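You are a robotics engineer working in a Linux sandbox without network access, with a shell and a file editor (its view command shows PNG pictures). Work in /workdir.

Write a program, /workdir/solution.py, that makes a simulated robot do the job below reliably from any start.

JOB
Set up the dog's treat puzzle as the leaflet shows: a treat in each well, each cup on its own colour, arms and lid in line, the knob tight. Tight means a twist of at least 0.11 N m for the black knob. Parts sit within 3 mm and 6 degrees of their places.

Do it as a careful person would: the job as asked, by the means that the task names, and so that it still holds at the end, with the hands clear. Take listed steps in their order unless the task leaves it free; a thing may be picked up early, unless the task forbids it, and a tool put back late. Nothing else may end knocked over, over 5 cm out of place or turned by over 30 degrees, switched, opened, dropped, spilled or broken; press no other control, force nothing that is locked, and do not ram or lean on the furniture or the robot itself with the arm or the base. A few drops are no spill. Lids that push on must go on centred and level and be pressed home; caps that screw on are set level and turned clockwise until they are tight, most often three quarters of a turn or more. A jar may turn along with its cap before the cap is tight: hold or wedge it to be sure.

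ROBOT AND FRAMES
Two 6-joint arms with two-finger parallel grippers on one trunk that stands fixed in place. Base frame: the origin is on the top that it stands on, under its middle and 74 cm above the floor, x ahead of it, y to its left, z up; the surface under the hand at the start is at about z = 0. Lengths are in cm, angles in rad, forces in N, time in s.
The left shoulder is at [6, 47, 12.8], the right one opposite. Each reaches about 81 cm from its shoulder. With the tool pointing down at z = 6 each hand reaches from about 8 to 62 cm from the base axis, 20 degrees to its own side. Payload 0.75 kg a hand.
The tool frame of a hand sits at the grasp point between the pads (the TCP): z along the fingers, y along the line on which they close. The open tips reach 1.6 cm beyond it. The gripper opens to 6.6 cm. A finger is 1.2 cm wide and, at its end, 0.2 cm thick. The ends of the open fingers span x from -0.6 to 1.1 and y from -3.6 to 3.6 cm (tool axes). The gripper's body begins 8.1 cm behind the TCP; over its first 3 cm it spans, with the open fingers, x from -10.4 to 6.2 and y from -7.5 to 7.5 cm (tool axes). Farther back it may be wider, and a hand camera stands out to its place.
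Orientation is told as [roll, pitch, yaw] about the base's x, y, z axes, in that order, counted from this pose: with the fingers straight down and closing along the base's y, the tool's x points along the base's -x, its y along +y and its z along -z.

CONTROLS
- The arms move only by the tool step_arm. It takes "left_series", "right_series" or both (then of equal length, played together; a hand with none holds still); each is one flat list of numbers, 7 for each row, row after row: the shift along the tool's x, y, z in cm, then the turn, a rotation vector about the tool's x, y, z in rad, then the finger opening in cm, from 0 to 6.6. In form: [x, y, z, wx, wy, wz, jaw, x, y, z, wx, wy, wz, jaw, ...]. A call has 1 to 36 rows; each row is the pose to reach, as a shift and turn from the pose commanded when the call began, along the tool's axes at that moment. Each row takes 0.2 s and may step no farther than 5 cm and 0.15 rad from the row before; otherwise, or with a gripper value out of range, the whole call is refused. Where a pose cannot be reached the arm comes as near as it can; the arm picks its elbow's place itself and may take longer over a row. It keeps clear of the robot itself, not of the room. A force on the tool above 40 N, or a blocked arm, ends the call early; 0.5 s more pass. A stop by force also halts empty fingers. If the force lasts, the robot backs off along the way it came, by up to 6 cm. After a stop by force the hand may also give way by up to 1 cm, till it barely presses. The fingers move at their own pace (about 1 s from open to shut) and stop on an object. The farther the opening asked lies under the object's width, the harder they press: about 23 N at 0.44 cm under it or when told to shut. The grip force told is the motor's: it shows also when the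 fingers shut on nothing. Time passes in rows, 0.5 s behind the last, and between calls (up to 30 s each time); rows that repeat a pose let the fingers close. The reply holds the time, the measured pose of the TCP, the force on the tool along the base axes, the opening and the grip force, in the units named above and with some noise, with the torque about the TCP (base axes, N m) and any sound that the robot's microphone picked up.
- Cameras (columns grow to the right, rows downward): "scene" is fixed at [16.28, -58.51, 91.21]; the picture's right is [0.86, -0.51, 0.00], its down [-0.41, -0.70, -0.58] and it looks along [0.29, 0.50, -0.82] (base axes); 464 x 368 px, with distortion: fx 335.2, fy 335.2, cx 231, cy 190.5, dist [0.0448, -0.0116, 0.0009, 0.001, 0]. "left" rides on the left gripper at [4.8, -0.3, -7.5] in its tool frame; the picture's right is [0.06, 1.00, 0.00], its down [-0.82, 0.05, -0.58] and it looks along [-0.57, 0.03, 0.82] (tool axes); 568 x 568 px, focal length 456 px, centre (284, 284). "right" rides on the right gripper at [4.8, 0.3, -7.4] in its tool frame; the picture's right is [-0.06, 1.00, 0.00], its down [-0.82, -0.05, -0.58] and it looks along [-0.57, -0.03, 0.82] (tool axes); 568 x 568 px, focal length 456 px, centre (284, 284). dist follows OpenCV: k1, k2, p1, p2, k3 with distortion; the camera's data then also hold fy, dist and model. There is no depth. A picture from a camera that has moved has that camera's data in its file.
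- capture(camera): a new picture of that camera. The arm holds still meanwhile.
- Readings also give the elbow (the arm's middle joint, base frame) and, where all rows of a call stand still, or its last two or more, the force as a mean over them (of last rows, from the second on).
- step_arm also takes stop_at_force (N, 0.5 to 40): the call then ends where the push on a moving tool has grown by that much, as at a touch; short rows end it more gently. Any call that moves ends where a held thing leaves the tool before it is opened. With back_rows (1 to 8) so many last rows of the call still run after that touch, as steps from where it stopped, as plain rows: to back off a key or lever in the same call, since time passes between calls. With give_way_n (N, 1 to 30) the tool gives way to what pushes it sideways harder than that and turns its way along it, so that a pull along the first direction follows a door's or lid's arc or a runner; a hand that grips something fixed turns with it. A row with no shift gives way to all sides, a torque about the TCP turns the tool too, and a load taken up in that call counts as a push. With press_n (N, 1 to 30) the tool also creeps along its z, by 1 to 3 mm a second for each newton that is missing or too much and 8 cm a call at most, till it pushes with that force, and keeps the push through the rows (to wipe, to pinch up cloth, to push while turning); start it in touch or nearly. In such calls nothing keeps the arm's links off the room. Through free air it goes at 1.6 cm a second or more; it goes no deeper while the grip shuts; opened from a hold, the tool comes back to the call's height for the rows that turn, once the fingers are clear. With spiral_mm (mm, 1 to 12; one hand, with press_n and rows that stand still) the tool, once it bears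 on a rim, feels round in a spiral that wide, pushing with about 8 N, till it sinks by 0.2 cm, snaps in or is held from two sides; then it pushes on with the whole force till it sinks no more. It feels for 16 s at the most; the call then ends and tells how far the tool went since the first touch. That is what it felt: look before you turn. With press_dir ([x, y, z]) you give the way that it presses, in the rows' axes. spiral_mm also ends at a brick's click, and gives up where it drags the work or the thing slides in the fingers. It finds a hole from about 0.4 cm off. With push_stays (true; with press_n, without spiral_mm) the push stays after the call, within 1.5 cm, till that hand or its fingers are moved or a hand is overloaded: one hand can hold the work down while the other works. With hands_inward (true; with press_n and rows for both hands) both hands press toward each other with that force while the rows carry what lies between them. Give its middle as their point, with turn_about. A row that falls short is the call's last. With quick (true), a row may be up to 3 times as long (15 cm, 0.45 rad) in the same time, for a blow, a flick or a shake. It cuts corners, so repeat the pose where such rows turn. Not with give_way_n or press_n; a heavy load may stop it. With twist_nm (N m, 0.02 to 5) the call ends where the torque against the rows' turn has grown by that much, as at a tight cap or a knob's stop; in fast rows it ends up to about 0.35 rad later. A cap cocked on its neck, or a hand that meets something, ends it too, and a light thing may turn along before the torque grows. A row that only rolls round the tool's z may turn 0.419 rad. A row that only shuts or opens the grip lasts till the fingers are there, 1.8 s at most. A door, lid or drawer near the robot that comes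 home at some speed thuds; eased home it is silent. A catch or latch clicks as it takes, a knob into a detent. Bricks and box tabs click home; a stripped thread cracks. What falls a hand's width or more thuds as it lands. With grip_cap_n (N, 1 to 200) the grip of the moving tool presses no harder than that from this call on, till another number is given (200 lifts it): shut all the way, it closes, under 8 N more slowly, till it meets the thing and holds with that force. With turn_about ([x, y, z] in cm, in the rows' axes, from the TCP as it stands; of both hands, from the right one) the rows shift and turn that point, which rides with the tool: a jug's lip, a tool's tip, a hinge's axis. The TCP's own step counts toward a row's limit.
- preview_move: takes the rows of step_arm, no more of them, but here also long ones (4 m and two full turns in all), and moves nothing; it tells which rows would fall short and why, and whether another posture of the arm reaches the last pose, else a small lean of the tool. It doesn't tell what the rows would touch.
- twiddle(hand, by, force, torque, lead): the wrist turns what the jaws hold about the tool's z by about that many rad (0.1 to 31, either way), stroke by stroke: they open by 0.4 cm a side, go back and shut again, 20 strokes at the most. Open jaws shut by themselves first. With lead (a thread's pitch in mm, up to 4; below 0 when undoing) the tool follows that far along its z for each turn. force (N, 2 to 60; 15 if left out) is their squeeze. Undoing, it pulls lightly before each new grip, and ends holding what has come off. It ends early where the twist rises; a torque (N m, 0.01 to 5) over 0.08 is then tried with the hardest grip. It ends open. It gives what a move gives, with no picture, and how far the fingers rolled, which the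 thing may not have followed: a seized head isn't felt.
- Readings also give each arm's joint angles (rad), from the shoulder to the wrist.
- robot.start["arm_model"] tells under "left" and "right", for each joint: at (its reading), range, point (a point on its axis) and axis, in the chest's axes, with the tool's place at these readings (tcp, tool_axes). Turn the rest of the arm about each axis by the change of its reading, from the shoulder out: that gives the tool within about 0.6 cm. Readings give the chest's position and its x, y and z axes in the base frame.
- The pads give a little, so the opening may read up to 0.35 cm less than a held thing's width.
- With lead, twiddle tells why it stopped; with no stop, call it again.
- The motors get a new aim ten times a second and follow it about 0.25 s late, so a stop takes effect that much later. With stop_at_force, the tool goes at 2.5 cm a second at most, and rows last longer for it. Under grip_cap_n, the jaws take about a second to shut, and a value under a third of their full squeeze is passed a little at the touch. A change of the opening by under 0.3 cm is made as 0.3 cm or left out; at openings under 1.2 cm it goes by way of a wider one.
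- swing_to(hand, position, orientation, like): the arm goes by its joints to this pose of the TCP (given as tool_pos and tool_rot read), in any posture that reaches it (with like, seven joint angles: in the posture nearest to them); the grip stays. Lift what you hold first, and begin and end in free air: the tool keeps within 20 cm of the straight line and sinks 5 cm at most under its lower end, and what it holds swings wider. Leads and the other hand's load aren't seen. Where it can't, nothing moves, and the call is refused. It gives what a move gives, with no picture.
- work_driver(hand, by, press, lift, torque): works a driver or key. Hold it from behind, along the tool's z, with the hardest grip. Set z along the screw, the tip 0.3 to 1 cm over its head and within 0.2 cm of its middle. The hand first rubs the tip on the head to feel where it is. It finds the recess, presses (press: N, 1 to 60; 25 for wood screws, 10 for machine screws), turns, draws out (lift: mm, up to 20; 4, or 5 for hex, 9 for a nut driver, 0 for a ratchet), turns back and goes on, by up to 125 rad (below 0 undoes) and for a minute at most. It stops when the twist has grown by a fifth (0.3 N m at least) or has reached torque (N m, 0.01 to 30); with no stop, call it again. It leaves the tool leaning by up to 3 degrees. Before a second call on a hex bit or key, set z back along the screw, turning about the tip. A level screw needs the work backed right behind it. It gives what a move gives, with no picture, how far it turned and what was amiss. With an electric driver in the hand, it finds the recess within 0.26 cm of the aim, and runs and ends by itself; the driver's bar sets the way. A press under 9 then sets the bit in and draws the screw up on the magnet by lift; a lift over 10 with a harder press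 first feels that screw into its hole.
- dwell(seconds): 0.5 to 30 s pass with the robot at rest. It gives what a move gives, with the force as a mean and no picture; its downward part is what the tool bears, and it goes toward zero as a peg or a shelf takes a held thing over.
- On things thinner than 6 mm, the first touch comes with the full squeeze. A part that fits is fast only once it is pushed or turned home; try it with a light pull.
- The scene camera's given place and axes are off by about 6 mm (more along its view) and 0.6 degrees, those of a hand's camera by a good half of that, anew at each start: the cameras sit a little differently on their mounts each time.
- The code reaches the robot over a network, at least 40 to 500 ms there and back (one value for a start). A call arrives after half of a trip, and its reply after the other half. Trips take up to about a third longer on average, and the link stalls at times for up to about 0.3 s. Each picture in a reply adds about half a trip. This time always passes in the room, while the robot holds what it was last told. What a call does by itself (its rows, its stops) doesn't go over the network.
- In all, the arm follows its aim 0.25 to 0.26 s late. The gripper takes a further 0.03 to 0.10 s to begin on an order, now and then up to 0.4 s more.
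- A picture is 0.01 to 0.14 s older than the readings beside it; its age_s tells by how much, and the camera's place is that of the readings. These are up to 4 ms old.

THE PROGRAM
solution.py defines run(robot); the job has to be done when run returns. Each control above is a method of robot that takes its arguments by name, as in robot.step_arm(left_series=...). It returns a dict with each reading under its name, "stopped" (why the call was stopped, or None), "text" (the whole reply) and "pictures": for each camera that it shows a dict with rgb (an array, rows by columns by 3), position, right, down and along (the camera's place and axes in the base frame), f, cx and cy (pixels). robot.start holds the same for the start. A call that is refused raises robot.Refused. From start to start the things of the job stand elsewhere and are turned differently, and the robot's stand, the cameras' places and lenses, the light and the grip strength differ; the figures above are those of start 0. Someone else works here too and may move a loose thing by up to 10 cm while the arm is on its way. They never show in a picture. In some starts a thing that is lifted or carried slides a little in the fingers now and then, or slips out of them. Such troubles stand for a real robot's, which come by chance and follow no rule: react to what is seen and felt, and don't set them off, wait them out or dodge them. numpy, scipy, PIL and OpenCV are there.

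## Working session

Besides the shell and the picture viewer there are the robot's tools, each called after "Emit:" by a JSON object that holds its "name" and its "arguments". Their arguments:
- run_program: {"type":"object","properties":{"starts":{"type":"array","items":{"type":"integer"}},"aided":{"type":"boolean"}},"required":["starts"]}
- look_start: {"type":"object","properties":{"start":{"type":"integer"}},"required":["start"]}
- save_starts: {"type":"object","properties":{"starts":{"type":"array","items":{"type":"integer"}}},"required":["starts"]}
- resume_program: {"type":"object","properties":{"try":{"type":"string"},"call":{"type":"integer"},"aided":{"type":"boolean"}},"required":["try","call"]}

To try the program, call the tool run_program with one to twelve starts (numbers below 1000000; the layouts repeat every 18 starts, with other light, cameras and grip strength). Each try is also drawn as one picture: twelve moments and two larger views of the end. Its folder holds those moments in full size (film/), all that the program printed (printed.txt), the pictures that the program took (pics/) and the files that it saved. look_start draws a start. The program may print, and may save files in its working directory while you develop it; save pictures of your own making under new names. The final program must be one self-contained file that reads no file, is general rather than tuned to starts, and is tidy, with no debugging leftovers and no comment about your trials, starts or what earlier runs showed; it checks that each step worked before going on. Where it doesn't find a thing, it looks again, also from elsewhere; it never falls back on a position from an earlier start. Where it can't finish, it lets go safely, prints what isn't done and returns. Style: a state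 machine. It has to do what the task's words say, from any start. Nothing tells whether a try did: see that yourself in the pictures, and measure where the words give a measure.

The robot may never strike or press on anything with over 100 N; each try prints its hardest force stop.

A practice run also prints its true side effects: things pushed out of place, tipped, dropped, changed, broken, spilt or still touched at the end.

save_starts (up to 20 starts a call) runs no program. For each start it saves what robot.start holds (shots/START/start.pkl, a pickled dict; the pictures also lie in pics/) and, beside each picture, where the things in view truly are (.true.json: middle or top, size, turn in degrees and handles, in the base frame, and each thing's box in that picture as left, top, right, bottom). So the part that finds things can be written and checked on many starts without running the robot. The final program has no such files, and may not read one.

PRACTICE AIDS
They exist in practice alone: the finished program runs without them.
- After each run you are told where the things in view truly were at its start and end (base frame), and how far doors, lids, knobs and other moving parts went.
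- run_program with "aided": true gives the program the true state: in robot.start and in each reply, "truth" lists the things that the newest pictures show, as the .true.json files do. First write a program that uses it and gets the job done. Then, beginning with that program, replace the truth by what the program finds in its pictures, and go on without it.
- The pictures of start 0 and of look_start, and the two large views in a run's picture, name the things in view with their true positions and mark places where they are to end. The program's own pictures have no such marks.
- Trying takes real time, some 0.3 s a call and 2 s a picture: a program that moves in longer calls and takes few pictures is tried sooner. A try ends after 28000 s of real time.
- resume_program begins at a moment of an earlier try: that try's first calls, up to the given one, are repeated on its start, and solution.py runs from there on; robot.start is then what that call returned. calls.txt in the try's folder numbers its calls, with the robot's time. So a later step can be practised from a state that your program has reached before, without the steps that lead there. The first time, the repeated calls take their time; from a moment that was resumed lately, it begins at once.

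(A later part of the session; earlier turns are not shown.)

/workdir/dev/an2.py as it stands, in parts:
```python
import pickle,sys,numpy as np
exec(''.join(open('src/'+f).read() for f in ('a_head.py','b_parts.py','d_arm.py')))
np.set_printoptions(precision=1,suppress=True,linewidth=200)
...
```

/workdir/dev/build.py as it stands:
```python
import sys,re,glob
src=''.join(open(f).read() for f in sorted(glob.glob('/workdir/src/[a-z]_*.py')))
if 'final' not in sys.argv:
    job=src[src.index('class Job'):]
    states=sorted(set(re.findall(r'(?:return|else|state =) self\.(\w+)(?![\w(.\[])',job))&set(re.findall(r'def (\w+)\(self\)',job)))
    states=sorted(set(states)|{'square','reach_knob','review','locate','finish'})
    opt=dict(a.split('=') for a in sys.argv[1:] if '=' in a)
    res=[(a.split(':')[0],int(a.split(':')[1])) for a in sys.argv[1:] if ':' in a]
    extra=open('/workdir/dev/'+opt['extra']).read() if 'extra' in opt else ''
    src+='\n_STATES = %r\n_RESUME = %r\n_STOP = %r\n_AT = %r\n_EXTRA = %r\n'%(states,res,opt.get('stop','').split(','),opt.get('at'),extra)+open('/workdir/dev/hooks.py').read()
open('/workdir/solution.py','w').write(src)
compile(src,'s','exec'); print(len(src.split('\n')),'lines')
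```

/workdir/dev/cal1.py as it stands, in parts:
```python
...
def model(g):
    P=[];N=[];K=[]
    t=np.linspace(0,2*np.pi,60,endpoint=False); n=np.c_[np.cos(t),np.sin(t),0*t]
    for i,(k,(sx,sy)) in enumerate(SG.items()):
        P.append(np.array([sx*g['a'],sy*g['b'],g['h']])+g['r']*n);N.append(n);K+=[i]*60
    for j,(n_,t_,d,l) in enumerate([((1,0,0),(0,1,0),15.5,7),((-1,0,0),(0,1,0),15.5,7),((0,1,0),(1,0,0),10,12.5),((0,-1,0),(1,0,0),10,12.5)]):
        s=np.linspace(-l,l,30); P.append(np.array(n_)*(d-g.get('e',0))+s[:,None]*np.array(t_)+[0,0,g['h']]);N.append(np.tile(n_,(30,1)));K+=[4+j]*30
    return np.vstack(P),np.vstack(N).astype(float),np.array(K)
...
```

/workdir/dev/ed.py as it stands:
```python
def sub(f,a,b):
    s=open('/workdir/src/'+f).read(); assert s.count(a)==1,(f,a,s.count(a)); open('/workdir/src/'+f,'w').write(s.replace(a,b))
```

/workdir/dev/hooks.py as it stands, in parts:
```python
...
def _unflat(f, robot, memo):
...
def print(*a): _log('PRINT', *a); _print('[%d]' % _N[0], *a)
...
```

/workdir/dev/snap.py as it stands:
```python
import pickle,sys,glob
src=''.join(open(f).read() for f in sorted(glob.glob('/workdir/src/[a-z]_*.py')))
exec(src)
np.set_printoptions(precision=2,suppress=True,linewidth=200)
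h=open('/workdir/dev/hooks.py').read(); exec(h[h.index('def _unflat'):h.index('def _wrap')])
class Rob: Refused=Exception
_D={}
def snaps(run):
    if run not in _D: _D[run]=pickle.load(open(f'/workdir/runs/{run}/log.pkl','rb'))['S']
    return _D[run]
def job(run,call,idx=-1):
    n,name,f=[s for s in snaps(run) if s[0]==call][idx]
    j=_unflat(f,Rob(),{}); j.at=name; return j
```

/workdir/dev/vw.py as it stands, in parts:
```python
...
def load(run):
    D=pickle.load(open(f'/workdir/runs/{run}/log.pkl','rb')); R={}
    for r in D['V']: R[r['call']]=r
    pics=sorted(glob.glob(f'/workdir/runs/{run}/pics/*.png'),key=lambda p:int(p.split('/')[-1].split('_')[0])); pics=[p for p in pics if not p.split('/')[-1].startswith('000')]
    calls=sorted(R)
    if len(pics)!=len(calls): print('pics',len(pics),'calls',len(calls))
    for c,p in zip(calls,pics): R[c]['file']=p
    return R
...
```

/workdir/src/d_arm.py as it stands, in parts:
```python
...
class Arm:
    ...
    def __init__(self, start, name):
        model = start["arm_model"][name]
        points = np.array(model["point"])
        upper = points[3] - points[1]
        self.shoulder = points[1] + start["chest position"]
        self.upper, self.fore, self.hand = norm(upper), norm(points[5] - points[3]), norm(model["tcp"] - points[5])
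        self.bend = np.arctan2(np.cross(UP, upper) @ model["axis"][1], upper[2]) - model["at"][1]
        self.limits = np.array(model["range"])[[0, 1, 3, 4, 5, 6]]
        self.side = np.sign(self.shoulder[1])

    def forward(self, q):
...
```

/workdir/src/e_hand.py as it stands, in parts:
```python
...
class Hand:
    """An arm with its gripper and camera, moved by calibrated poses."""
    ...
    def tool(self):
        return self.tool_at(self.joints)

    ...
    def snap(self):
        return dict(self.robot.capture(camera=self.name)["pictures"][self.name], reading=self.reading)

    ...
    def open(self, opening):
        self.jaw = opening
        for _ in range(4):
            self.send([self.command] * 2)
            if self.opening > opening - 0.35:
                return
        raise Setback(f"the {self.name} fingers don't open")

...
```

```bash
cd /workdir && cut -c1-200 dev/mc_board.txt dev/mc_part.txt; awk '$1>=86 && $1<=96' runs/042_start159/log.txt | cut -c1-170; echo ....; awk '$1>=540 && $1<=550' runs/042_start159/log.txt | cut -c1-170; echo ....;  awk '$1>=606 && $1<=680' runs/042_start161/log.txt | grep -v "inspect \(lid\|teal\|orange\)" | cut -c1-150 | head -90
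```

```text
14 1 board [24.2  5.5] ['blue cup>[ 14. -15.]', 'STEEP blue cup -0.45'] None
12 2 board [40.6  8.3] ['treat>[16.  3.]', 'treat>[16.  3.]', 'treat>[16.  3.]', 'STEEP green cup 0.70'] None
5 3 board [43. 10.] ['treat>[16. -1.]', 'treat>[16. -1.]', 'STEEP treat 0.80', 'treat>[16. -1.]'] no hand can bring the yellow cup on its colour [[40.8, -43.3]]
5 4 board [40.6  8.8] ['treat>[16. -1.]', 'treat>[16. -1.]', 'treat>[16. -5.]', 'treat>[16. -1.]', 'STEEP yellow cup 0.70', 'blue cup>[16. -1.]'] None
14 4 board [23.1  6.6] ['treat>[ 14. -15.]', 'STEEP treat -0.45', 'STEEP blue cup -0.60'] None
5 5 board [43.   5.4] ['treat>[16. -1.]', 'treat>[16. -5.]', 'STEEP treat 0.70', 'treat>[16. -1.]', 'STEEP yellow cup 0.80', 'blue cup>[16. -1.]'] None
5 6 board [42.8  6.4] ['treat>[16. -1.]', 'treat>[16. -5.]', 'STEEP treat 0.80', 'treat>[16. -1.]', 'STEEP yellow cup 0.80', 'blue cup>[16. -1.]'] None
15 9 board [22.5 -4.8] ['STEEP treat 0.70', 'STEEP blue cup 0.70'] None
0 10 board [40.6  3.8] ['EARLY knob>[14.  5.]', 'treat>[16.  1.]', 'green cup>[16.  1.]'] None
14 10 board [24.7  2.4] ['STEEP blue cup 0.70'] None
board failed 1 of 152 1308s
6 1 blue cup [ 14.8 -43.8] ['treat>[16. -1.]', 'yellow cup>[16. -1.]'] no hand can take the blue cup [[14.8, -43.8]]
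6 2 lid [66.4 45.7] ['STEEP lid 0.80', 'lid>[14. 23.]', 'treat>[16. -1.]', 'yellow cup>[16. -1.]', 'blue cup>[16. -1.]'] None
15 2 blue cup [ 16.6 -47.5] [] no hand can take the blue cup [[16.6, -47.5]]
part failed 2 of 144 1012s
  86     nudge z 1.43 miss [-0.09  0.05 -0.39] ang 1.1 
  87     nudge z 0.83 miss [-0.06  0.08 -0.19] ang 1.2 
  88     nudge z 0.83 miss [0.07 0.09 0.07] ang 0.3 
  88   settle n=2 [0.07 0.09 0.07] bias [  6. -12. -14.   3.   9.   5.]
  89   jaw (20.0,) 4.77 calls 1 tips 0.42
  91   load seen 0.61 match 1.00 d [ 0.01 -0.03 -0.03] [ 0.3 -0.2  0. ] at [-0.66 -0.03  1.6 ] open 4.77
  91 CARRY  
  92    TEXT step_arm left hand out of reach, approached as far as the arm can: row 4 (row 4: joint 5 at its end (1 is at the shoulder); short by 0.7 cm and 0.017 rad)
  92 PRINT series must be a list of 7 to 252 entries
  92 RECOVER  
  93 CARRY  
  94    TEXT step_arm left hand out of reach, approached as far as the arm can: row 1 (row 1: joint 5 at its end (1 is at the shoulder); short by 0.8 cm and 0.087 rad)
  95    TEXT step_arm left hand out of reach, approached as far as the arm can: row 1 (row 1: joint 5 at its end (1 is at the shoulder); short by 1.0 cm and 0.122 rad)
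  96    PREVIEW left hand would fall short: row 1 (row 1: joint 6 at its end (1 is at the shoulder); short by 8.4 cm and 0.576 rad; another posture of the arm reaches the
  96 CARRY  
  96 SET_ASIDE  
  96 CARRY  
....
 541   board right OK seen 0.16 match 1.00 tw [ 0.02  0.04 -0.02] [-0.   0.1 -0.2] slack 0.026 [28.27 -6.18] 148.8
 541   inspect lid seen 0.16 match 1.00 off [-0.05 -0.01 -0.01] yaw -0.3 +-0.1
 541   inspect teal arm seen 0.03 match 1.00 off [-0.04 -0.   -0.01] yaw 0.1 +-0.4
 541   inspect orange arm seen 0.02 match 0.50 off [-0.02  0.   -0.  ] yaw -5.9 +-2.2
 541   inspect red cup seen 0.18 match 1.00 off [-0.    0.07 -0.02] yaw -25.4 +-10.0
 541   TRUE placed red_cup 0.15 2.28 [ 0.11 -0.02  0.02]
 541 NEXT_STEP  
 541 LOCATE yellow cup on its colour 
 541 PLAN  
 541 APPROACH  right yaw 1.45 tilt 0.12 along 0.0 cost 0.54 spot None
 544   refit yellow cup seen 0.87 match 1.00 tw [-0.1   0.03 -0.  ] [ 0. -0.  0.]
 544   TRUE loose1.0 yellow_cup 0.12 -0.02 [ 0.11 -0.02  0.02]
 544 GRASP  
 545    TEXT step_arm stops so far: 1 / stopped in row 18 (right hand): the arm was blocked; the commanded pose is now the measured one
 545 PRINT the right hand was stopped: stopped in row 18 (right hand): the arm was blocked; the commanded pose is now the measured one
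 545 RECOVER  
 546    TEXT step_arm stops so far: 1
 547    TEXT step_arm stops so far: 1
 547 NEXT_STEP  
 547 LOCATE yellow cup on its colour 
 547 PLAN  
 547 APPROACH  right yaw 0.93 tilt 0.70 along 0.0 cost 0.07 spot [ 14. -23.   0.]
 548    TEXT step_arm right hand out of reach, approached as far as the arm can: row 1 (row 1: joint 3 at its end (1 is at the shoulder); short by 0.8 cm and 0.0 rad) / s
 549    PREVIEW right hand would fall short: row 1 (row 1: joint 3 at its end (1 is at the shoulder); short by 15.3 cm and 0.768 rad; another posture of the arm reaches t
 549 PLAN  
 549 APPROACH  right yaw 1.19 tilt 0.70 along 0.0 cost 0.13 spot [ 14. -23.   0.]
 550    TEXT step_arm right hand out of reach, approached as far as the arm can: row 2 (row 2: joint 3 at its end (1 is at the shoulder); short by 0.5 cm and 0.07 rad) / 
....
 606     nudge z 2.76 miss [-0.13 -0.03 -0.08] ang 0.3 
 606   settle n=1 [-0.13 -0.03 -0.08] bias [ -6.  16. -11.   6.   8.  -6.]
 607     nudge z 1.56 miss [ 0.09 -0.11  0.01] ang 0.4 
 608     nudge z 1.56 miss [ 0.08 -0.08  0.16] ang 0.3 
 608   settle n=2 [ 0.08 -0.08  0.16] bias [ -6.  17. -12.   2.   6.  -1.]
 609   jaw (5.0,) 2.2 calls 1 tips 0.97
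 611   load seen 0.70 match 0.98 d [-0.09  0.    0.08] [-0. -0.  0.] at [1.16 0.   2.13] open 2.22
 611 CARRY  
 612    TEXT step_arm right hand out of reach, approached as far as the arm can: row 12 (row 12: the arm can't take that pose from this posture; short
 614   load seen 0.70 match 1.00 d [-0.02 -0.    0.04] [-0. -0.  0.] at [ 1.14 -0.    2.16] open 2.2
 614   board right OK seen 0.15 match 0.96 tw [-0.17  0.07  0.05] [ 0.2  0.2 -0.4] slack 0.083 [20.39 -1.75] 77.1
 614   TRUE loadfar treat 0.80 5.78 [ 0.11 -0.12  0.02]
 615    TEXT step_arm right hand out of reach, approached as far as the arm can: row 1 (row 1: the arm can't take that pose from this posture; short b
 615 LOWER  right yaw 7.43 tilt 0.80 along 0.0 cost 0.07 spot None
 616     nudge z 4.30 miss [ 0.03 -0.01  0.09] ang 0.7 
 617   load seen 0.67 match 0.47 d [0. 0. 0.] [0. 0. 0.] at [ 1.14 -0.    2.16] open 2.2
 617   board right OK seen 0.22 match 1.00 tw [-0.05 -0.03  0.02] [0.  0.1 0.1] slack 0.014 [20.36 -1.76] 77.1
 617   TRUE loadnear treat 0.79 4.20 [-0.8  -0.14  0.1 ]
 618     nudge z 3.45 miss [ 0.08 -0.25  0.04] ang 0.4 
 619     nudge z 3.45 miss [-0.03  0.01  0.29] ang 1.1 
 620     nudge z 3.45 miss [-0.   -0.03 -0.06] ang 0.5 
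 620   settle n=3 [-0.   -0.03 -0.06] bias [  0.  -7.   7.  11.  -3. -14.]
 620 INSERT  
 621     nudge z 2.80 miss [-0.1   0.02  0.01] ang 0.4 T
 621   settle n=0 [-0.1   0.02  0.01] bias [  0.  -7.   7.  11.  -3. -14.]
 621 RELEASE  
 622   jaw (3.1,) 3.12 calls 1 tips 3.21
 623 CHECK  
 624   board right OK seen 0.21 match 1.00 tw [0.04 0.08 0.04] [-0.1  0.1  0.1] slack 0.049 [20.36 -1.75] 77.2
 624   inspect treat seen 0.00 match 0.00 off [-0.4 -0.4  0. ] yaw 0.0 +-57.3
 626   board right OK seen 0.45 match 1.00 tw [ 0.03 -0.02  0.03] [ 0.  -0.1  0. ] slack 0.013 [20.38 -1.77] 77.2
 626   inspect treat seen 1.00 match 0.00 off [-0.43  0.02  0.1 ] yaw 0.0 +-12.5
 626 PRINT the treat doesn't sit in the green well
 626 RECOVER  
 628 NEXT_STEP  
 628 LOCATE treat in the green well 
 631   board right OK seen 0.29 match 1.00 tw [ 0.02 -0.04 -0.03] [ 0.2  0.  -0. ] slack 0.018 [20.39 -1.76] 77.2
 631   adopt [('treat', [11.6, -12.3, 3.4], 'yaw 100 lean 17')]
 631 PLAN  
 631 APPROACH  right yaw 1.67 tilt 0.80 along 0.0 cost 0.07 spot None
 634   refit treat seen 1.00 match 0.92 tw [-0.2  -0.39 -0.36] [-35.   -6.3   0. ]
 634   TRUE loose1.0 treat 0.81 3.00 [ 0.05 -0.14 -0.17]
 634 GRASP  
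 635     nudge z 5.89 miss [ 0.23 -0.26 -0.19] ang 0.8 
 636   refit treat seen 1.00 match 0.78 tw [-0.01  0.17 -0.08] [-0.3  0.   0. ]
 636   TRUE loose0.4 treat 0.81 2.92 [-0.12 -0.13 -0.09]
 637     nudge z 5.10 miss [ 0.04 -0.07 -0.1 ] ang 0.4 
 637   settle n=1 [ 0.04 -0.07 -0.1 ] bias [-12.  -7.   3. -29.   9.  30.]
 638     nudge z 3.90 miss [ 0.15 -0.15 -0.06] ang 0.3 
 639     nudge z 3.90 miss [0.16 0.08 0.2 ] ang 0.7 
 640     nudge z 3.90 miss [-0.1  0.   0.2] ang 0.8 
 641     nudge z 3.90 miss [0.17 0.04 0.19] ang 0.6 
 642     nudge z 3.90 miss [ 0.04 -0.03  0.1 ] ang 0.3 
 642   settle n=5 [ 0.04 -0.03  0.1 ] bias [-13.  -8.   4. -30.   9.  27.]
 643   jaw (5.0,) 2.28 calls 1 tips 3.43
 645   load seen 0.73 match 0.57 d [-0.02  0.05 -0.07] [-0.   0.1  0.1] at [1.6  0.05 1.59] open 2.26
 645 CARRY  
 646    TEXT step_arm right hand out of reach, approached as far as the arm can: row 6 (row 6: joint 6 at its end (1 is at the shoulder); short by 0.2
 647    PREVIEW right hand would fall short: row 1 (row 1: joint 6 at its end (1 is at the shoulder); short by 4.4 cm and 0.384 rad; another posture o
 647 CARRY  
 648    TEXT step_arm right hand out of reach, approached as far as the arm can: row 1 (row 1: joint 6 at its end (1 is at the shoulder); short by 0.5
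 649    PREVIEW right hand would fall short: row 1 (row 1: joint 6 at its end (1 is at the shoulder); short by 4.4 cm and 0.367 rad; another posture o
 649 CARRY  
 650    TEXT step_arm right hand out of reach, approached as far as the arm can: row 1 (row 1: joint 6 at its end (1 is at the shoulder); short by 0.5
 651    PREVIEW right hand would fall short: row 1 (row 1: joint 6 at its end (1 is at the shoulder); short by 4.3 cm and 0.367 rad; another posture o
 651 CARRY  
 652    TEXT step_arm right hand out of reach, approached as far as the arm can: row 1 (row 1: joint 6 at its end (1 is at the shoulder); short by 0.5
 653    PREVIEW right hand would fall short: row 1 (row 1: joint 6 at its end (1 is at the shoulder); short by 4.2 cm and 0.384 rad; another posture o
 653 CARRY  
 654    TEXT step_arm right hand out of reach, approached as far as the arm can: row 1 (row 1: joint 6 at its end (1 is at the shoulder); short by 0.5
 655    PREVIEW right hand would fall short: row 1 (row 1: joint 6 at its end (1 is at the shoulder); short by 4.2 cm and 0.367 rad; another posture o
 655 CARRY  
 656    TEXT step_arm right hand out of reach, approached as far as the arm can: row 1 (row 1: joint 6 at its end (1 is at the shoulder); short by 0.5
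 657    PREVIEW right hand would fall short: row 1 (row 1: joint 6 at its end (1 is at the shoulder); short by 4.2 cm and 0.367 rad; another posture o
 657 CARRY  
 658    TEXT step_arm right hand out of reach, approached as far as the arm can: row 1 (row 1: joint 6 at its end (1 is at the shoulder); short by 0.5
 659    PREVIEW right hand would fall short: row 1 (row 1: joint 6 at its end (1 is at the shoulder); short by 4.2 cm and 0.367 rad; another posture o
 659 CARRY  
 660    TEXT step_arm right hand out of reach, approached as far as the arm can: row 1 (row 1: joint 6 at its end (1 is at the shoulder); short by 0.5
 661    PREVIEW right hand would fall short: row 1 (row 1: joint 6 at its end (1 is at the shoulder); short by 4.1 cm and 0.367 rad; another posture o
 661 CARRY  
 662    TEXT step_arm right hand out of reach, approached as far as the arm can: row 1 (row 1: joint 6 at its end (1 is at the shoulder); short by 0.5
 663    PREVIEW right hand would fall short: row 1 (row 1: joint 6 at its end (1 is at the shoulder); short by 4.1 cm and 0.367 rad; another posture o
 663 CARRY  
 664    TEXT step_arm right hand out of reach, approached as far as the arm can: row 1 (row 1: joint 6 at its end (1 is at the shoulder); short by 0.6
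 665    PREVIEW right hand would fall short: row 1 (row 1: joint 6 at its end (1 is at the shoulder); short by 4.2 cm and 0.367 rad; another posture o
 665 CARRY  
 666    TEXT step_arm right hand out of reach, approached as far as the arm can: row 1 (row 1: joint 6 at its end (1 is at the shoulder); short by 0.6
 667    PREVIEW right hand would fall short: row 1 (row 1: joint 6 at its end (1 is at the shoulder); short by 4.1 cm and 0.367 rad; another posture o
 667 CARRY  
```

```bash
cd /workdir && sed -n '612,613p' runs/042_start161/calls.txt | cut -c1-300; cat > dev/o.py <<'E'
exec(open('/workdir/dev/snap.py').read())
import pickle
st=pickle.load(open('/workdir/shots/0/start.pkl','rb')); print(np.array(st['arm_model']['right']['range']).T)
for run,rng in (('042_start161',(600,655)),('042_start159',(88,100)),('042_start159',(541,562)),('042_start155',(715,722))):
    print(run)
    for n,a,f in snaps(run):
        if rng[0]<=n<=rng[1]:
            j=_unflat(f,Rob(),{}); h=j.hand; print(n,a,h.name,h.joints,h.tool[0],'yaw %.2f tilt %.2f'%(j.stance.yaw,j.stance.tilt))
    _D.clear()
E
python3 dev/o.py; grep -h "^ 612 \|^ 646 " runs/042_start161/log.txt | cut -c1-420;  grep -h "^ 548 \|^ 549 " runs/042_start159/log.txt | cut -c1-420
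```

```text
612 991.8 s step_arm
613 991.9 s preview_move
[[-3.05 -1.82  0.    0.03 -3.05 -1.83 -3.05]
 [ 3.05  1.22  0.    3.11  3.05  2.2   3.05]]
042_start161
603 grasp right [ 0.32  0.06  2.33  1.56  0.32 -1.97] [ 43.38 -28.24   6.33] yaw 0.76 tilt 0.80
611 carry right [ 0.37  0.18  2.21  1.63  0.28 -2.02] [ 46.11 -25.38   5.26] yaw 0.76 tilt 0.80
615 lower right [ 0.87 -0.4   2.74  1.15  0.04 -1.29] [ 24.96 -23.72   8.26] yaw 7.43 tilt 0.80
620 insert right [ 1.59 -0.1   2.58 -1.83  0.35  2.07] [ 11.45 -12.26   5.84] yaw 7.43 tilt 0.80
621 release right [ 1.59 -0.08  2.58 -1.92  0.37  2.16] [ 11.52 -12.3    5.11] yaw 7.43 tilt 0.80
623 check right [ 1.59 -0.29  2.5  -1.09  0.4   1.28] [ 11.66 -12.5   11.52] yaw 7.43 tilt 0.80
626 recover right [ 1.44 -0.04  1.82  0.02  1.38  0.72] [  9.5  -12.64  16.86] yaw 7.43 tilt 0.80
628 next_step right [ 1.44 -0.05  1.79  0.02  1.42  0.72] [  9.52 -12.66  17.95] yaw 7.43 tilt 0.80
628 locate right [ 1.44 -0.05  1.79  0.02  1.42  0.72] [  9.52 -12.66  17.95] yaw 7.43 tilt 0.80
631 plan right [ 1.23 -0.1   1.88  0.07  1.33 -1.18] [ 15.51 -14.79  17.14] yaw 7.43 tilt 0.80
631 approach right [ 1.23 -0.1   1.88  0.07  1.33 -1.18] [ 15.51 -14.79  17.14] yaw 1.67 tilt 0.80
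634 grasp right [ 1.12 -0.36  2.65  1.25  0.43 -1.75] [ 12.18 -16.46   9.52] yaw 1.67 tilt 0.80
645 carry right [ 1.22 -0.18  2.57  1.55  0.34 -1.96] [ 11.75 -12.63   7.73] yaw 1.67 tilt 0.80
647 carry right [ 1.35 -0.2   2.69  2.89  0.4  -3.05] [ 11.8  -12.32   8.86] yaw 7.43 tilt 0.80
649 carry right [ 1.35 -0.19  2.7   2.9   0.42 -3.06] [ 11.82 -12.37   8.81] yaw 7.43 tilt 0.80
651 carry right [ 1.35 -0.19  2.7   2.91  0.42 -3.06] [ 11.76 -12.4    8.79] yaw 7.43 tilt 0.80
653 carry right [ 1.35 -0.19  2.7   2.9   0.42 -3.06] [ 11.67 -12.46   8.71] yaw 7.43 tilt 0.80
655 carry right [ 1.35 -0.19  2.71  2.91  0.43 -3.07] [ 11.77 -12.54   8.65] yaw 7.43 tilt 0.80
042_start159
91 carry left [-0.38  0.88  0.92 -0.31  1.89 -0.6 ] [46.75 24.11  4.25] yaw 0.16 tilt -0.60
92 recover left [-0.38  0.83  0.68 -0.35  2.18 -0.71] [46.54 24.19 14.42] yaw 2.60 tilt -0.60
93 carry left [-0.38  0.83  0.67 -0.35  2.19 -0.71] [46.56 24.21 14.5 ] yaw 2.60 tilt -0.60
96 carry left [-0.4   0.83  0.67 -0.33  2.19 -0.67] [46.28 23.84 14.55] yaw 2.60 tilt -0.60
96 set_aside left [-0.4   0.83  0.67 -0.33  2.19 -0.67] [46.28 23.84 14.55] yaw 2.60 tilt -0.60
96 carry left [-0.4   0.83  0.67 -0.33  2.19 -0.67] [46.28 23.84 14.55] yaw 2.60 tilt -0.60
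99 lower left [ 0.36  0.15  2.08 -0.09  1.55 -0.15] [28.25 53.2   6.98] yaw 0.52 tilt -0.60
042_start159
541 next_step right [ 0.86  0.87  0.36 -0.02  2.04 -0.01] [40.59 -7.97 17.62] yaw 5.30 tilt -0.60
541 locate right [ 0.86  0.87  0.36 -0.02  2.04 -0.01] [40.59 -7.97 17.62] yaw 5.30 tilt -0.60
541 plan right [ 0.86  0.87  0.36 -0.02  2.04 -0.01] [40.59 -7.97 17.62] yaw 5.30 tilt -0.60
541 approach right [ 0.86  0.87  0.36 -0.02  2.04 -0.01] [40.59 -7.97 17.62] yaw 1.45 tilt 0.12
544 grasp right [ 0.63  0.91  0.36  0.09  1.79 -0.8 ] [ 51.44 -11.97  15.51] yaw 1.45 tilt 0.12
545 recover right [ 0.63  0.91  0.36  0.09  1.79 -0.8 ] [ 51.47 -11.95  15.43] yaw 1.45 tilt 0.12
547 next_step right [ 0.63  0.88  0.36  0.1   1.85 -0.8 ] [ 50.41 -12.71  17.3 ] yaw 1.45 tilt 0.12
547 locate right [ 0.63  0.88  0.36  0.1   1.85 -0.8 ] [ 50.41 -12.71  17.3 ] yaw 1.45 tilt 0.12
547 plan right [ 0.63  0.88  0.36  0.1   1.85 -0.8 ] [ 50.41 -12.71  17.3 ] yaw 1.45 tilt 0.12
547 approach right [ 0.63  0.88  0.36  0.1   1.85 -0.8 ] [ 50.41 -12.71  17.3 ] yaw 0.93 tilt 0.70
549 plan right [ 0.63  0.88  0.35  0.1   1.85 -0.8 ] [ 50.42 -12.73  17.4 ] yaw 0.93 tilt 0.70
549 approach right [ 0.63  0.88  0.35  0.1   1.85 -0.8 ] [ 50.42 -12.73  17.4 ] yaw 1.19 tilt 0.70
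551 plan right [ 0.63  0.86  0.35  0.09  1.87 -0.8 ] [ 50.14 -12.95  18.63] yaw 1.19 tilt 0.70
551 approach right [ 0.63  0.86  0.35  0.09  1.87 -0.8 ] [ 50.14 -12.95  18.63] yaw 0.67 tilt 0.70
553 plan right [ 0.63  0.86  0.34  0.1   1.87 -0.79] [ 50.15 -12.9   18.72] yaw 0.67 tilt 0.70
553 approach right [ 0.63  0.86  0.34  0.1   1.87 -0.79] [ 50.15 -12.9   18.72] yaw 1.45 tilt 0.70
555 plan right [ 0.63  0.87  0.33  0.11  1.87 -0.79] [ 50.28 -12.91  18.9 ] yaw 1.45 tilt 0.70
555 approach right [ 0.63  0.87  0.33  0.11  1.87 -0.79] [ 50.28 -12.91  18.9 ] yaw 1.45 tilt 0.00
557 plan right [ 0.68  1.    0.34 -0.01  1.77 -0.77] [ 51.4  -10.82  11.09] yaw 1.45 tilt 0.00
557 approach right [ 0.68  1.    0.34 -0.01  1.77 -0.77] [ 51.4  -10.82  11.09] yaw 6.17 tilt 0.12
560 plan right [ 0.69  0.93  0.33 -0.02  1.79 -0.64] [ 51.13 -10.85  15.07] yaw 6.17 tilt 0.12
560 approach right [ 0.69  0.93  0.33 -0.02  1.79 -0.64] [ 51.13 -10.85  15.07] yaw 1.19 tilt 0.12
562 plan right [ 0.65  0.87  0.34  0.06  1.81 -0.51] [ 50.93 -11.95  18.18] yaw 1.19 tilt 0.12
562 approach right [ 0.65  0.87  0.34  0.06  1.81 -0.51] [ 50.93 -11.95  18.18] yaw 1.45 tilt 0.24
042_start155
718 insert right [ 0.97  0.2   2.08  0.06  0.02 -0.08] [34.91 -7.9   7.58] yaw 0.93 tilt 0.80
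719 recover right [0.97 0.23 2.08 3.14 0.04 3.11] [36.18 -6.75  8.32] yaw 0.93 tilt 0.80
720 carry right [ 0.97  0.23  2.08  3.1   0.04 -3.13] [36.11 -6.7   8.3 ] yaw 0.93 tilt 0.80
 612    TEXT step_arm right hand out of reach, approached as far as the arm can: row 12 (row 12: the arm can't take that pose from this posture; short by 1.7 cm and 0.017 rad)
 646    TEXT step_arm right hand out of reach, approached as far as the arm can: row 6 (row 6: joint 6 at its end (1 is at the shoulder); short by 0.2 cm and 0.087 rad)
 548    TEXT step_arm right hand out of reach, approached as far as the arm can: row 1 (row 1: joint 3 at its end (1 is at the shoulder); short by 0.8 cm and 0.0 rad) / stops so far: 1
 549    PREVIEW right hand would fall short: row 1 (row 1: joint 3 at its end (1 is at the shoulder); short by 15.3 cm and 0.768 rad; another posture of the arm reaches the last pose)
 549 PLAN  
 549 APPROACH  right yaw 1.19 tilt 0.70 along 0.0 cost 0.13 spot [ 14. -23.   0.]
```

```bash
cd /workdir && for r in runs/03[0-9]_* runs/04[0-2]_*; do f=$r/log.txt; [ -f $f ] || continue; n=$(grep -c "out of reach" $f); p=$(grep -c "PREVIEW" $f); [ $((n+p)) -gt 0 ] && echo "$(basename $r) $n $p $(grep -o 'joint [0-9] at its end\|this posture\|keeps clear[a-z ]*\|too near[a-z ]*' $f | sort | uniq -c | tr -s ' \n' ' ')"; done; grep -h "steps farther\|series must\|was blocked" runs/03*/log.txt runs/040*/log.txt | head
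```

```text
035_start120 0 1 
035_start128 0 1 
036_start134 5 0  5 joint 5 at its end 
036_start138 0 1 
039_start146 0 1 
040_start156 0 1 
042_start153 6 2  4 joint 5 at its end 4 this posture 
042_start154 1 0  1 joint 5 at its end 
042_start155 14 2  11 joint 5 at its end 3 this posture 
042_start159 27 17  34 joint 3 at its end 9 joint 5 at its end 1 joint 6 at its end 
042_start161 188 187  147 joint 6 at its end 4 this posture 
```

```bash
cd /workdir/dev && cat > e1.py <<'E'
from ed import sub
sub('d_arm.py','''        self.limits = np.array(model["range"])[[0, 1, 3, 4, 5, 6]]
''','''        self.limits = np.array(model["range"])[[0, 1, 3, 4, 5, 6]]
        self.limits[4, 0] = 0.15                    # a straight wrist may flip over
''')
E
python3 e1.py && cd .. && python3 dev/build.py && sed -n '30,62p' runs/041_start162/calls.txt | tr '\n' ';'
```

```text
2332 lines
30 47.6 s step_arm;31 47.7 s capture;32 51.9 s step_arm;33 52.0 s capture;34 53.9 s step_arm;35 53.9 s capture;36 59.2 s step_arm;37 64.4 s step_arm;38 64.4 s capture;39 68.3 s step_arm;40 68.4 s capture;41 73.8 s step_arm;42 74.8 s step_arm;43 74.8 s capture;44 79.1 s step_arm;45 79.1 s capture;46 81.0 s step_arm;47 81.0 s capture;48 86.3 s step_arm;49 87.5 s step_arm;50 87.6 s capture;51 89.6 s step_arm;52 89.7 s capture;53 91.7 s step_arm;54 91.7 s capture;55 93.8 s step_arm;56 93.8 s capture;57 95.8 s step_arm;58 95.9 s capture;59 100.9 s step_arm;60 102.2 s step_arm;61 102.3 s capture;62 104.3 s step_arm;
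```

Emit:
{"name": "resume_program", "arguments": {"try": "041_start162", "call": 48}}

```text
start 162: the program ran to its end; ended at 86 s after 0 calls; force stops 0; side effects: none; picture: runs/043_start162/film.png
truly, at the start (base frame, cm): puzzle board middle [39.9, -3.3, 5.2], turned -89.0 degrees; red puzzle cup middle [18.7, -11.1, 1.9], turned 32.0 degrees; yellow puzzle cup middle [70.4, -34.1, 1.9], turned 169.0 degrees; blue puzzle cup middle [20.4, -31.6, 1.9], turned -76.0 degrees; green puzzle cup middle [31.0, -28.9, 1.9], turned -37.0 degrees; orange puzzle arm middle [21.5, 20.1, 1.2], turned 86.0 degrees; teal puzzle arm middle [32.5, 25.7, 1.2], turned -122.0 degrees; purple puzzle lid middle [51.6, 37.0, 0.6], turned 64.0 degrees; round dog treat middle [43.4, -28.4, 1.2], turned -87.0 degrees; round dog treat middle [43.3, -33.7, 1.2], turned -87.0 degrees; round dog treat middle [43.7, -38.8, 1.2], turned -87.0 degrees; round dog treat middle [43.8, -44.4, 1.2], turned -87.0 degrees; round dog treat middle [48.8, -27.7, 1.2], turned -87.0 degrees; round dog treat middle [48.7, -33.4, 1.2], turned -87.0 degrees; round dog treat middle [49.4, -38.7, 1.2], turned -87.0 degrees; round dog treat middle [49.7, -44.4, 1.2], turned -87.0 degrees
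truly, at the end (base frame, cm): puzzle board middle [41.6, 3.5, 5.2], turned -89.0 degrees; red puzzle cup middle [18.7, -11.1, 1.9], turned 32.0 degrees; yellow puzzle cup middle [70.4, -34.1, 1.9], turned 169.0 degrees; blue puzzle cup middle [20.4, -31.6, 1.9], turned -76.0 degrees; green puzzle cup middle [31.0, -28.9, 1.9], turned -37.0 degrees; white spacer middle [25.1, 37.0, 0.5], turned -103.0 degrees; orange puzzle arm middle [21.5, 20.1, 1.2], turned 86.0 degrees; teal puzzle arm middle [32.5, 25.7, 1.2], turned -122.0 degrees; purple puzzle lid middle [51.6, 37.0, 0.6], turned 64.0 degrees; round dog treat middle [43.4, -28.4, 1.2], turned -87.0 degrees; round dog treat middle [43.3, -33.7, 1.2], turned -87.0 degrees; round dog treat middle [43.7, -38.8, 1.2], turned -87.0 degrees; round dog treat middle [43.8, -44.4, 1.2], turned -87.0 degrees; round dog treat middle [48.8, -27.7, 1.2], turned -87.0 degrees; round dog treat middle [48.7, -33.4, 1.2], turned -87.0 degrees; round dog treat middle [49.4, -38.7, 1.2], turned -87.0 degrees
Traceback (most recent call last):
  File "solution.py", line 2307, in run
    Job(r).run()
    ~~~^^^
  File "solution.py", line 1505, in __init__
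    super().__init__(robot)
    ~~~~~~~~~~~~~~~~^^^^^^^
  File "solution.py", line 1394, in __init__
    self.hands = [Hand(robot, i, name, self.calibration) for i, name in enumerate(("left", "right"))]
                  ~~~~^^^^^^^^^^^^^^^^^^^^^^^^^^^^^^^^^^
  File "solution.py", line 830, in __init__
    self.mount = compose(invert(self.reading), self.camera_of(robot.start["pictures"][name]))
                                                              ~~~~~~~~~~~~~~~~~~~~~~~^^^^^^
KeyError: 'left'

calls 0 robot time None real 0
```

```bash
cd /workdir && cat > dev/fresh.py <<'E'
# practice only: start pictures for a resumed moment
_hi = Hand.__init__
def _init(h, robot, index, name, calibration):
    robot.start = dict(robot.start); robot.start['pictures'] = dict(robot.start.get('pictures') or {})
    out = robot.capture(camera=name); robot.start['pictures'][name] = out['pictures'][name]
    _hi(h, robot, index, name, calibration)
Hand.__init__ = _init
E
python3 dev/build.py extra=fresh.py
```

```text
2332 lines
```

Emit:
{"name": "resume_program", "arguments": {"try": "041_start162", "call": 48}}

```text
start 162: the program ran to its end; ended at 1309 s after 780 calls; force stops 0; side effects: none; picture: runs/044_start162/film.png
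truly, at the start (base frame, cm): puzzle board middle [39.9, -3.3, 5.2], turned -89.0 degrees; red puzzle cup middle [18.7, -11.1, 1.9], turned 32.0 degrees; yellow puzzle cup middle [70.4, -34.1, 1.9], turned 169.0 degrees; blue puzzle cup middle [20.4, -31.6, 1.9], turned -76.0 degrees; green puzzle cup middle [31.0, -28.9, 1.9], turned -37.0 degrees; orange puzzle arm middle [21.5, 20.1, 1.2], turned 86.0 degrees; teal puzzle arm middle [32.5, 25.7, 1.2], turned -122.0 degrees; purple puzzle lid middle [51.6, 37.0, 0.6], turned 64.0 degrees; round dog treat middle [43.4, -28.4, 1.2], turned -87.0 degrees; round dog treat middle [43.3, -33.7, 1.2], turned -87.0 degrees; round dog treat middle [43.7, -38.8, 1.2], turned -87.0 degrees; round dog treat middle [43.8, -44.4, 1.2], turned -87.0 degrees; round dog treat middle [48.8, -27.7, 1.2], turned -87.0 degrees; round dog treat middle [48.7, -33.4, 1.2], turned -87.0 degrees; round dog treat middle [49.4, -38.7, 1.2], turned -87.0 degrees; round dog treat middle [49.7, -44.4, 1.2], turned -87.0 degrees
truly, at the end (base frame, cm): puzzle board middle [41.6, 3.5, 5.2], turned -89.0 degrees; red puzzle cup middle [35.4, 14.9, 4.2], turned 62.0 degrees; yellow puzzle cup middle [35.5, -8.0, 4.2], turned -149.0 degrees; blue puzzle cup middle [47.9, -7.9, 4.2], turned -37.0 degrees; green puzzle cup middle [47.8, 15.0, 4.2], turned 90.0 degrees; orange puzzle arm middle [41.7, 3.4, 4.4], turned 91.0 degrees; teal puzzle arm middle [41.6, 3.4, 6.7], turned -90.0 degrees; purple puzzle lid middle [41.5, 3.4, 8.4], turned -93.0 degrees; black knob middle [41.6, 3.5, 10.5], turned -21.0 degrees; steel treat tray middle [46.3, -36.2, 0.5], turned -87.0 degrees
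[780] The puzzle is set up.
calls 780 robot time 1309.4 real 2566
```

```bash
cd /workdir && grep -n "LOCATE\|APPROACH" runs/044_start162/log.txt | head -6 | cut -c1-140 && cp -r src old/src_v10 && python3 dev/build.py
```

```text
28:  46 LOCATE knob on the post 
30:  46 APPROACH  left yaw 0.07 tilt 0.36 along 0.0 cost 2.15 spot [14.  5.  0.]
61:  74 LOCATE spacer on the post 
63:  74 APPROACH  left yaw -0.48 tilt 0.12 along 0.0 cost 0.00 spot None
98: 101 LOCATE orange arm on the post 
100: 101 APPROACH  left yaw 4.65 tilt 0.12 along 0.0 cost 0.91 spot None
2332 lines
```

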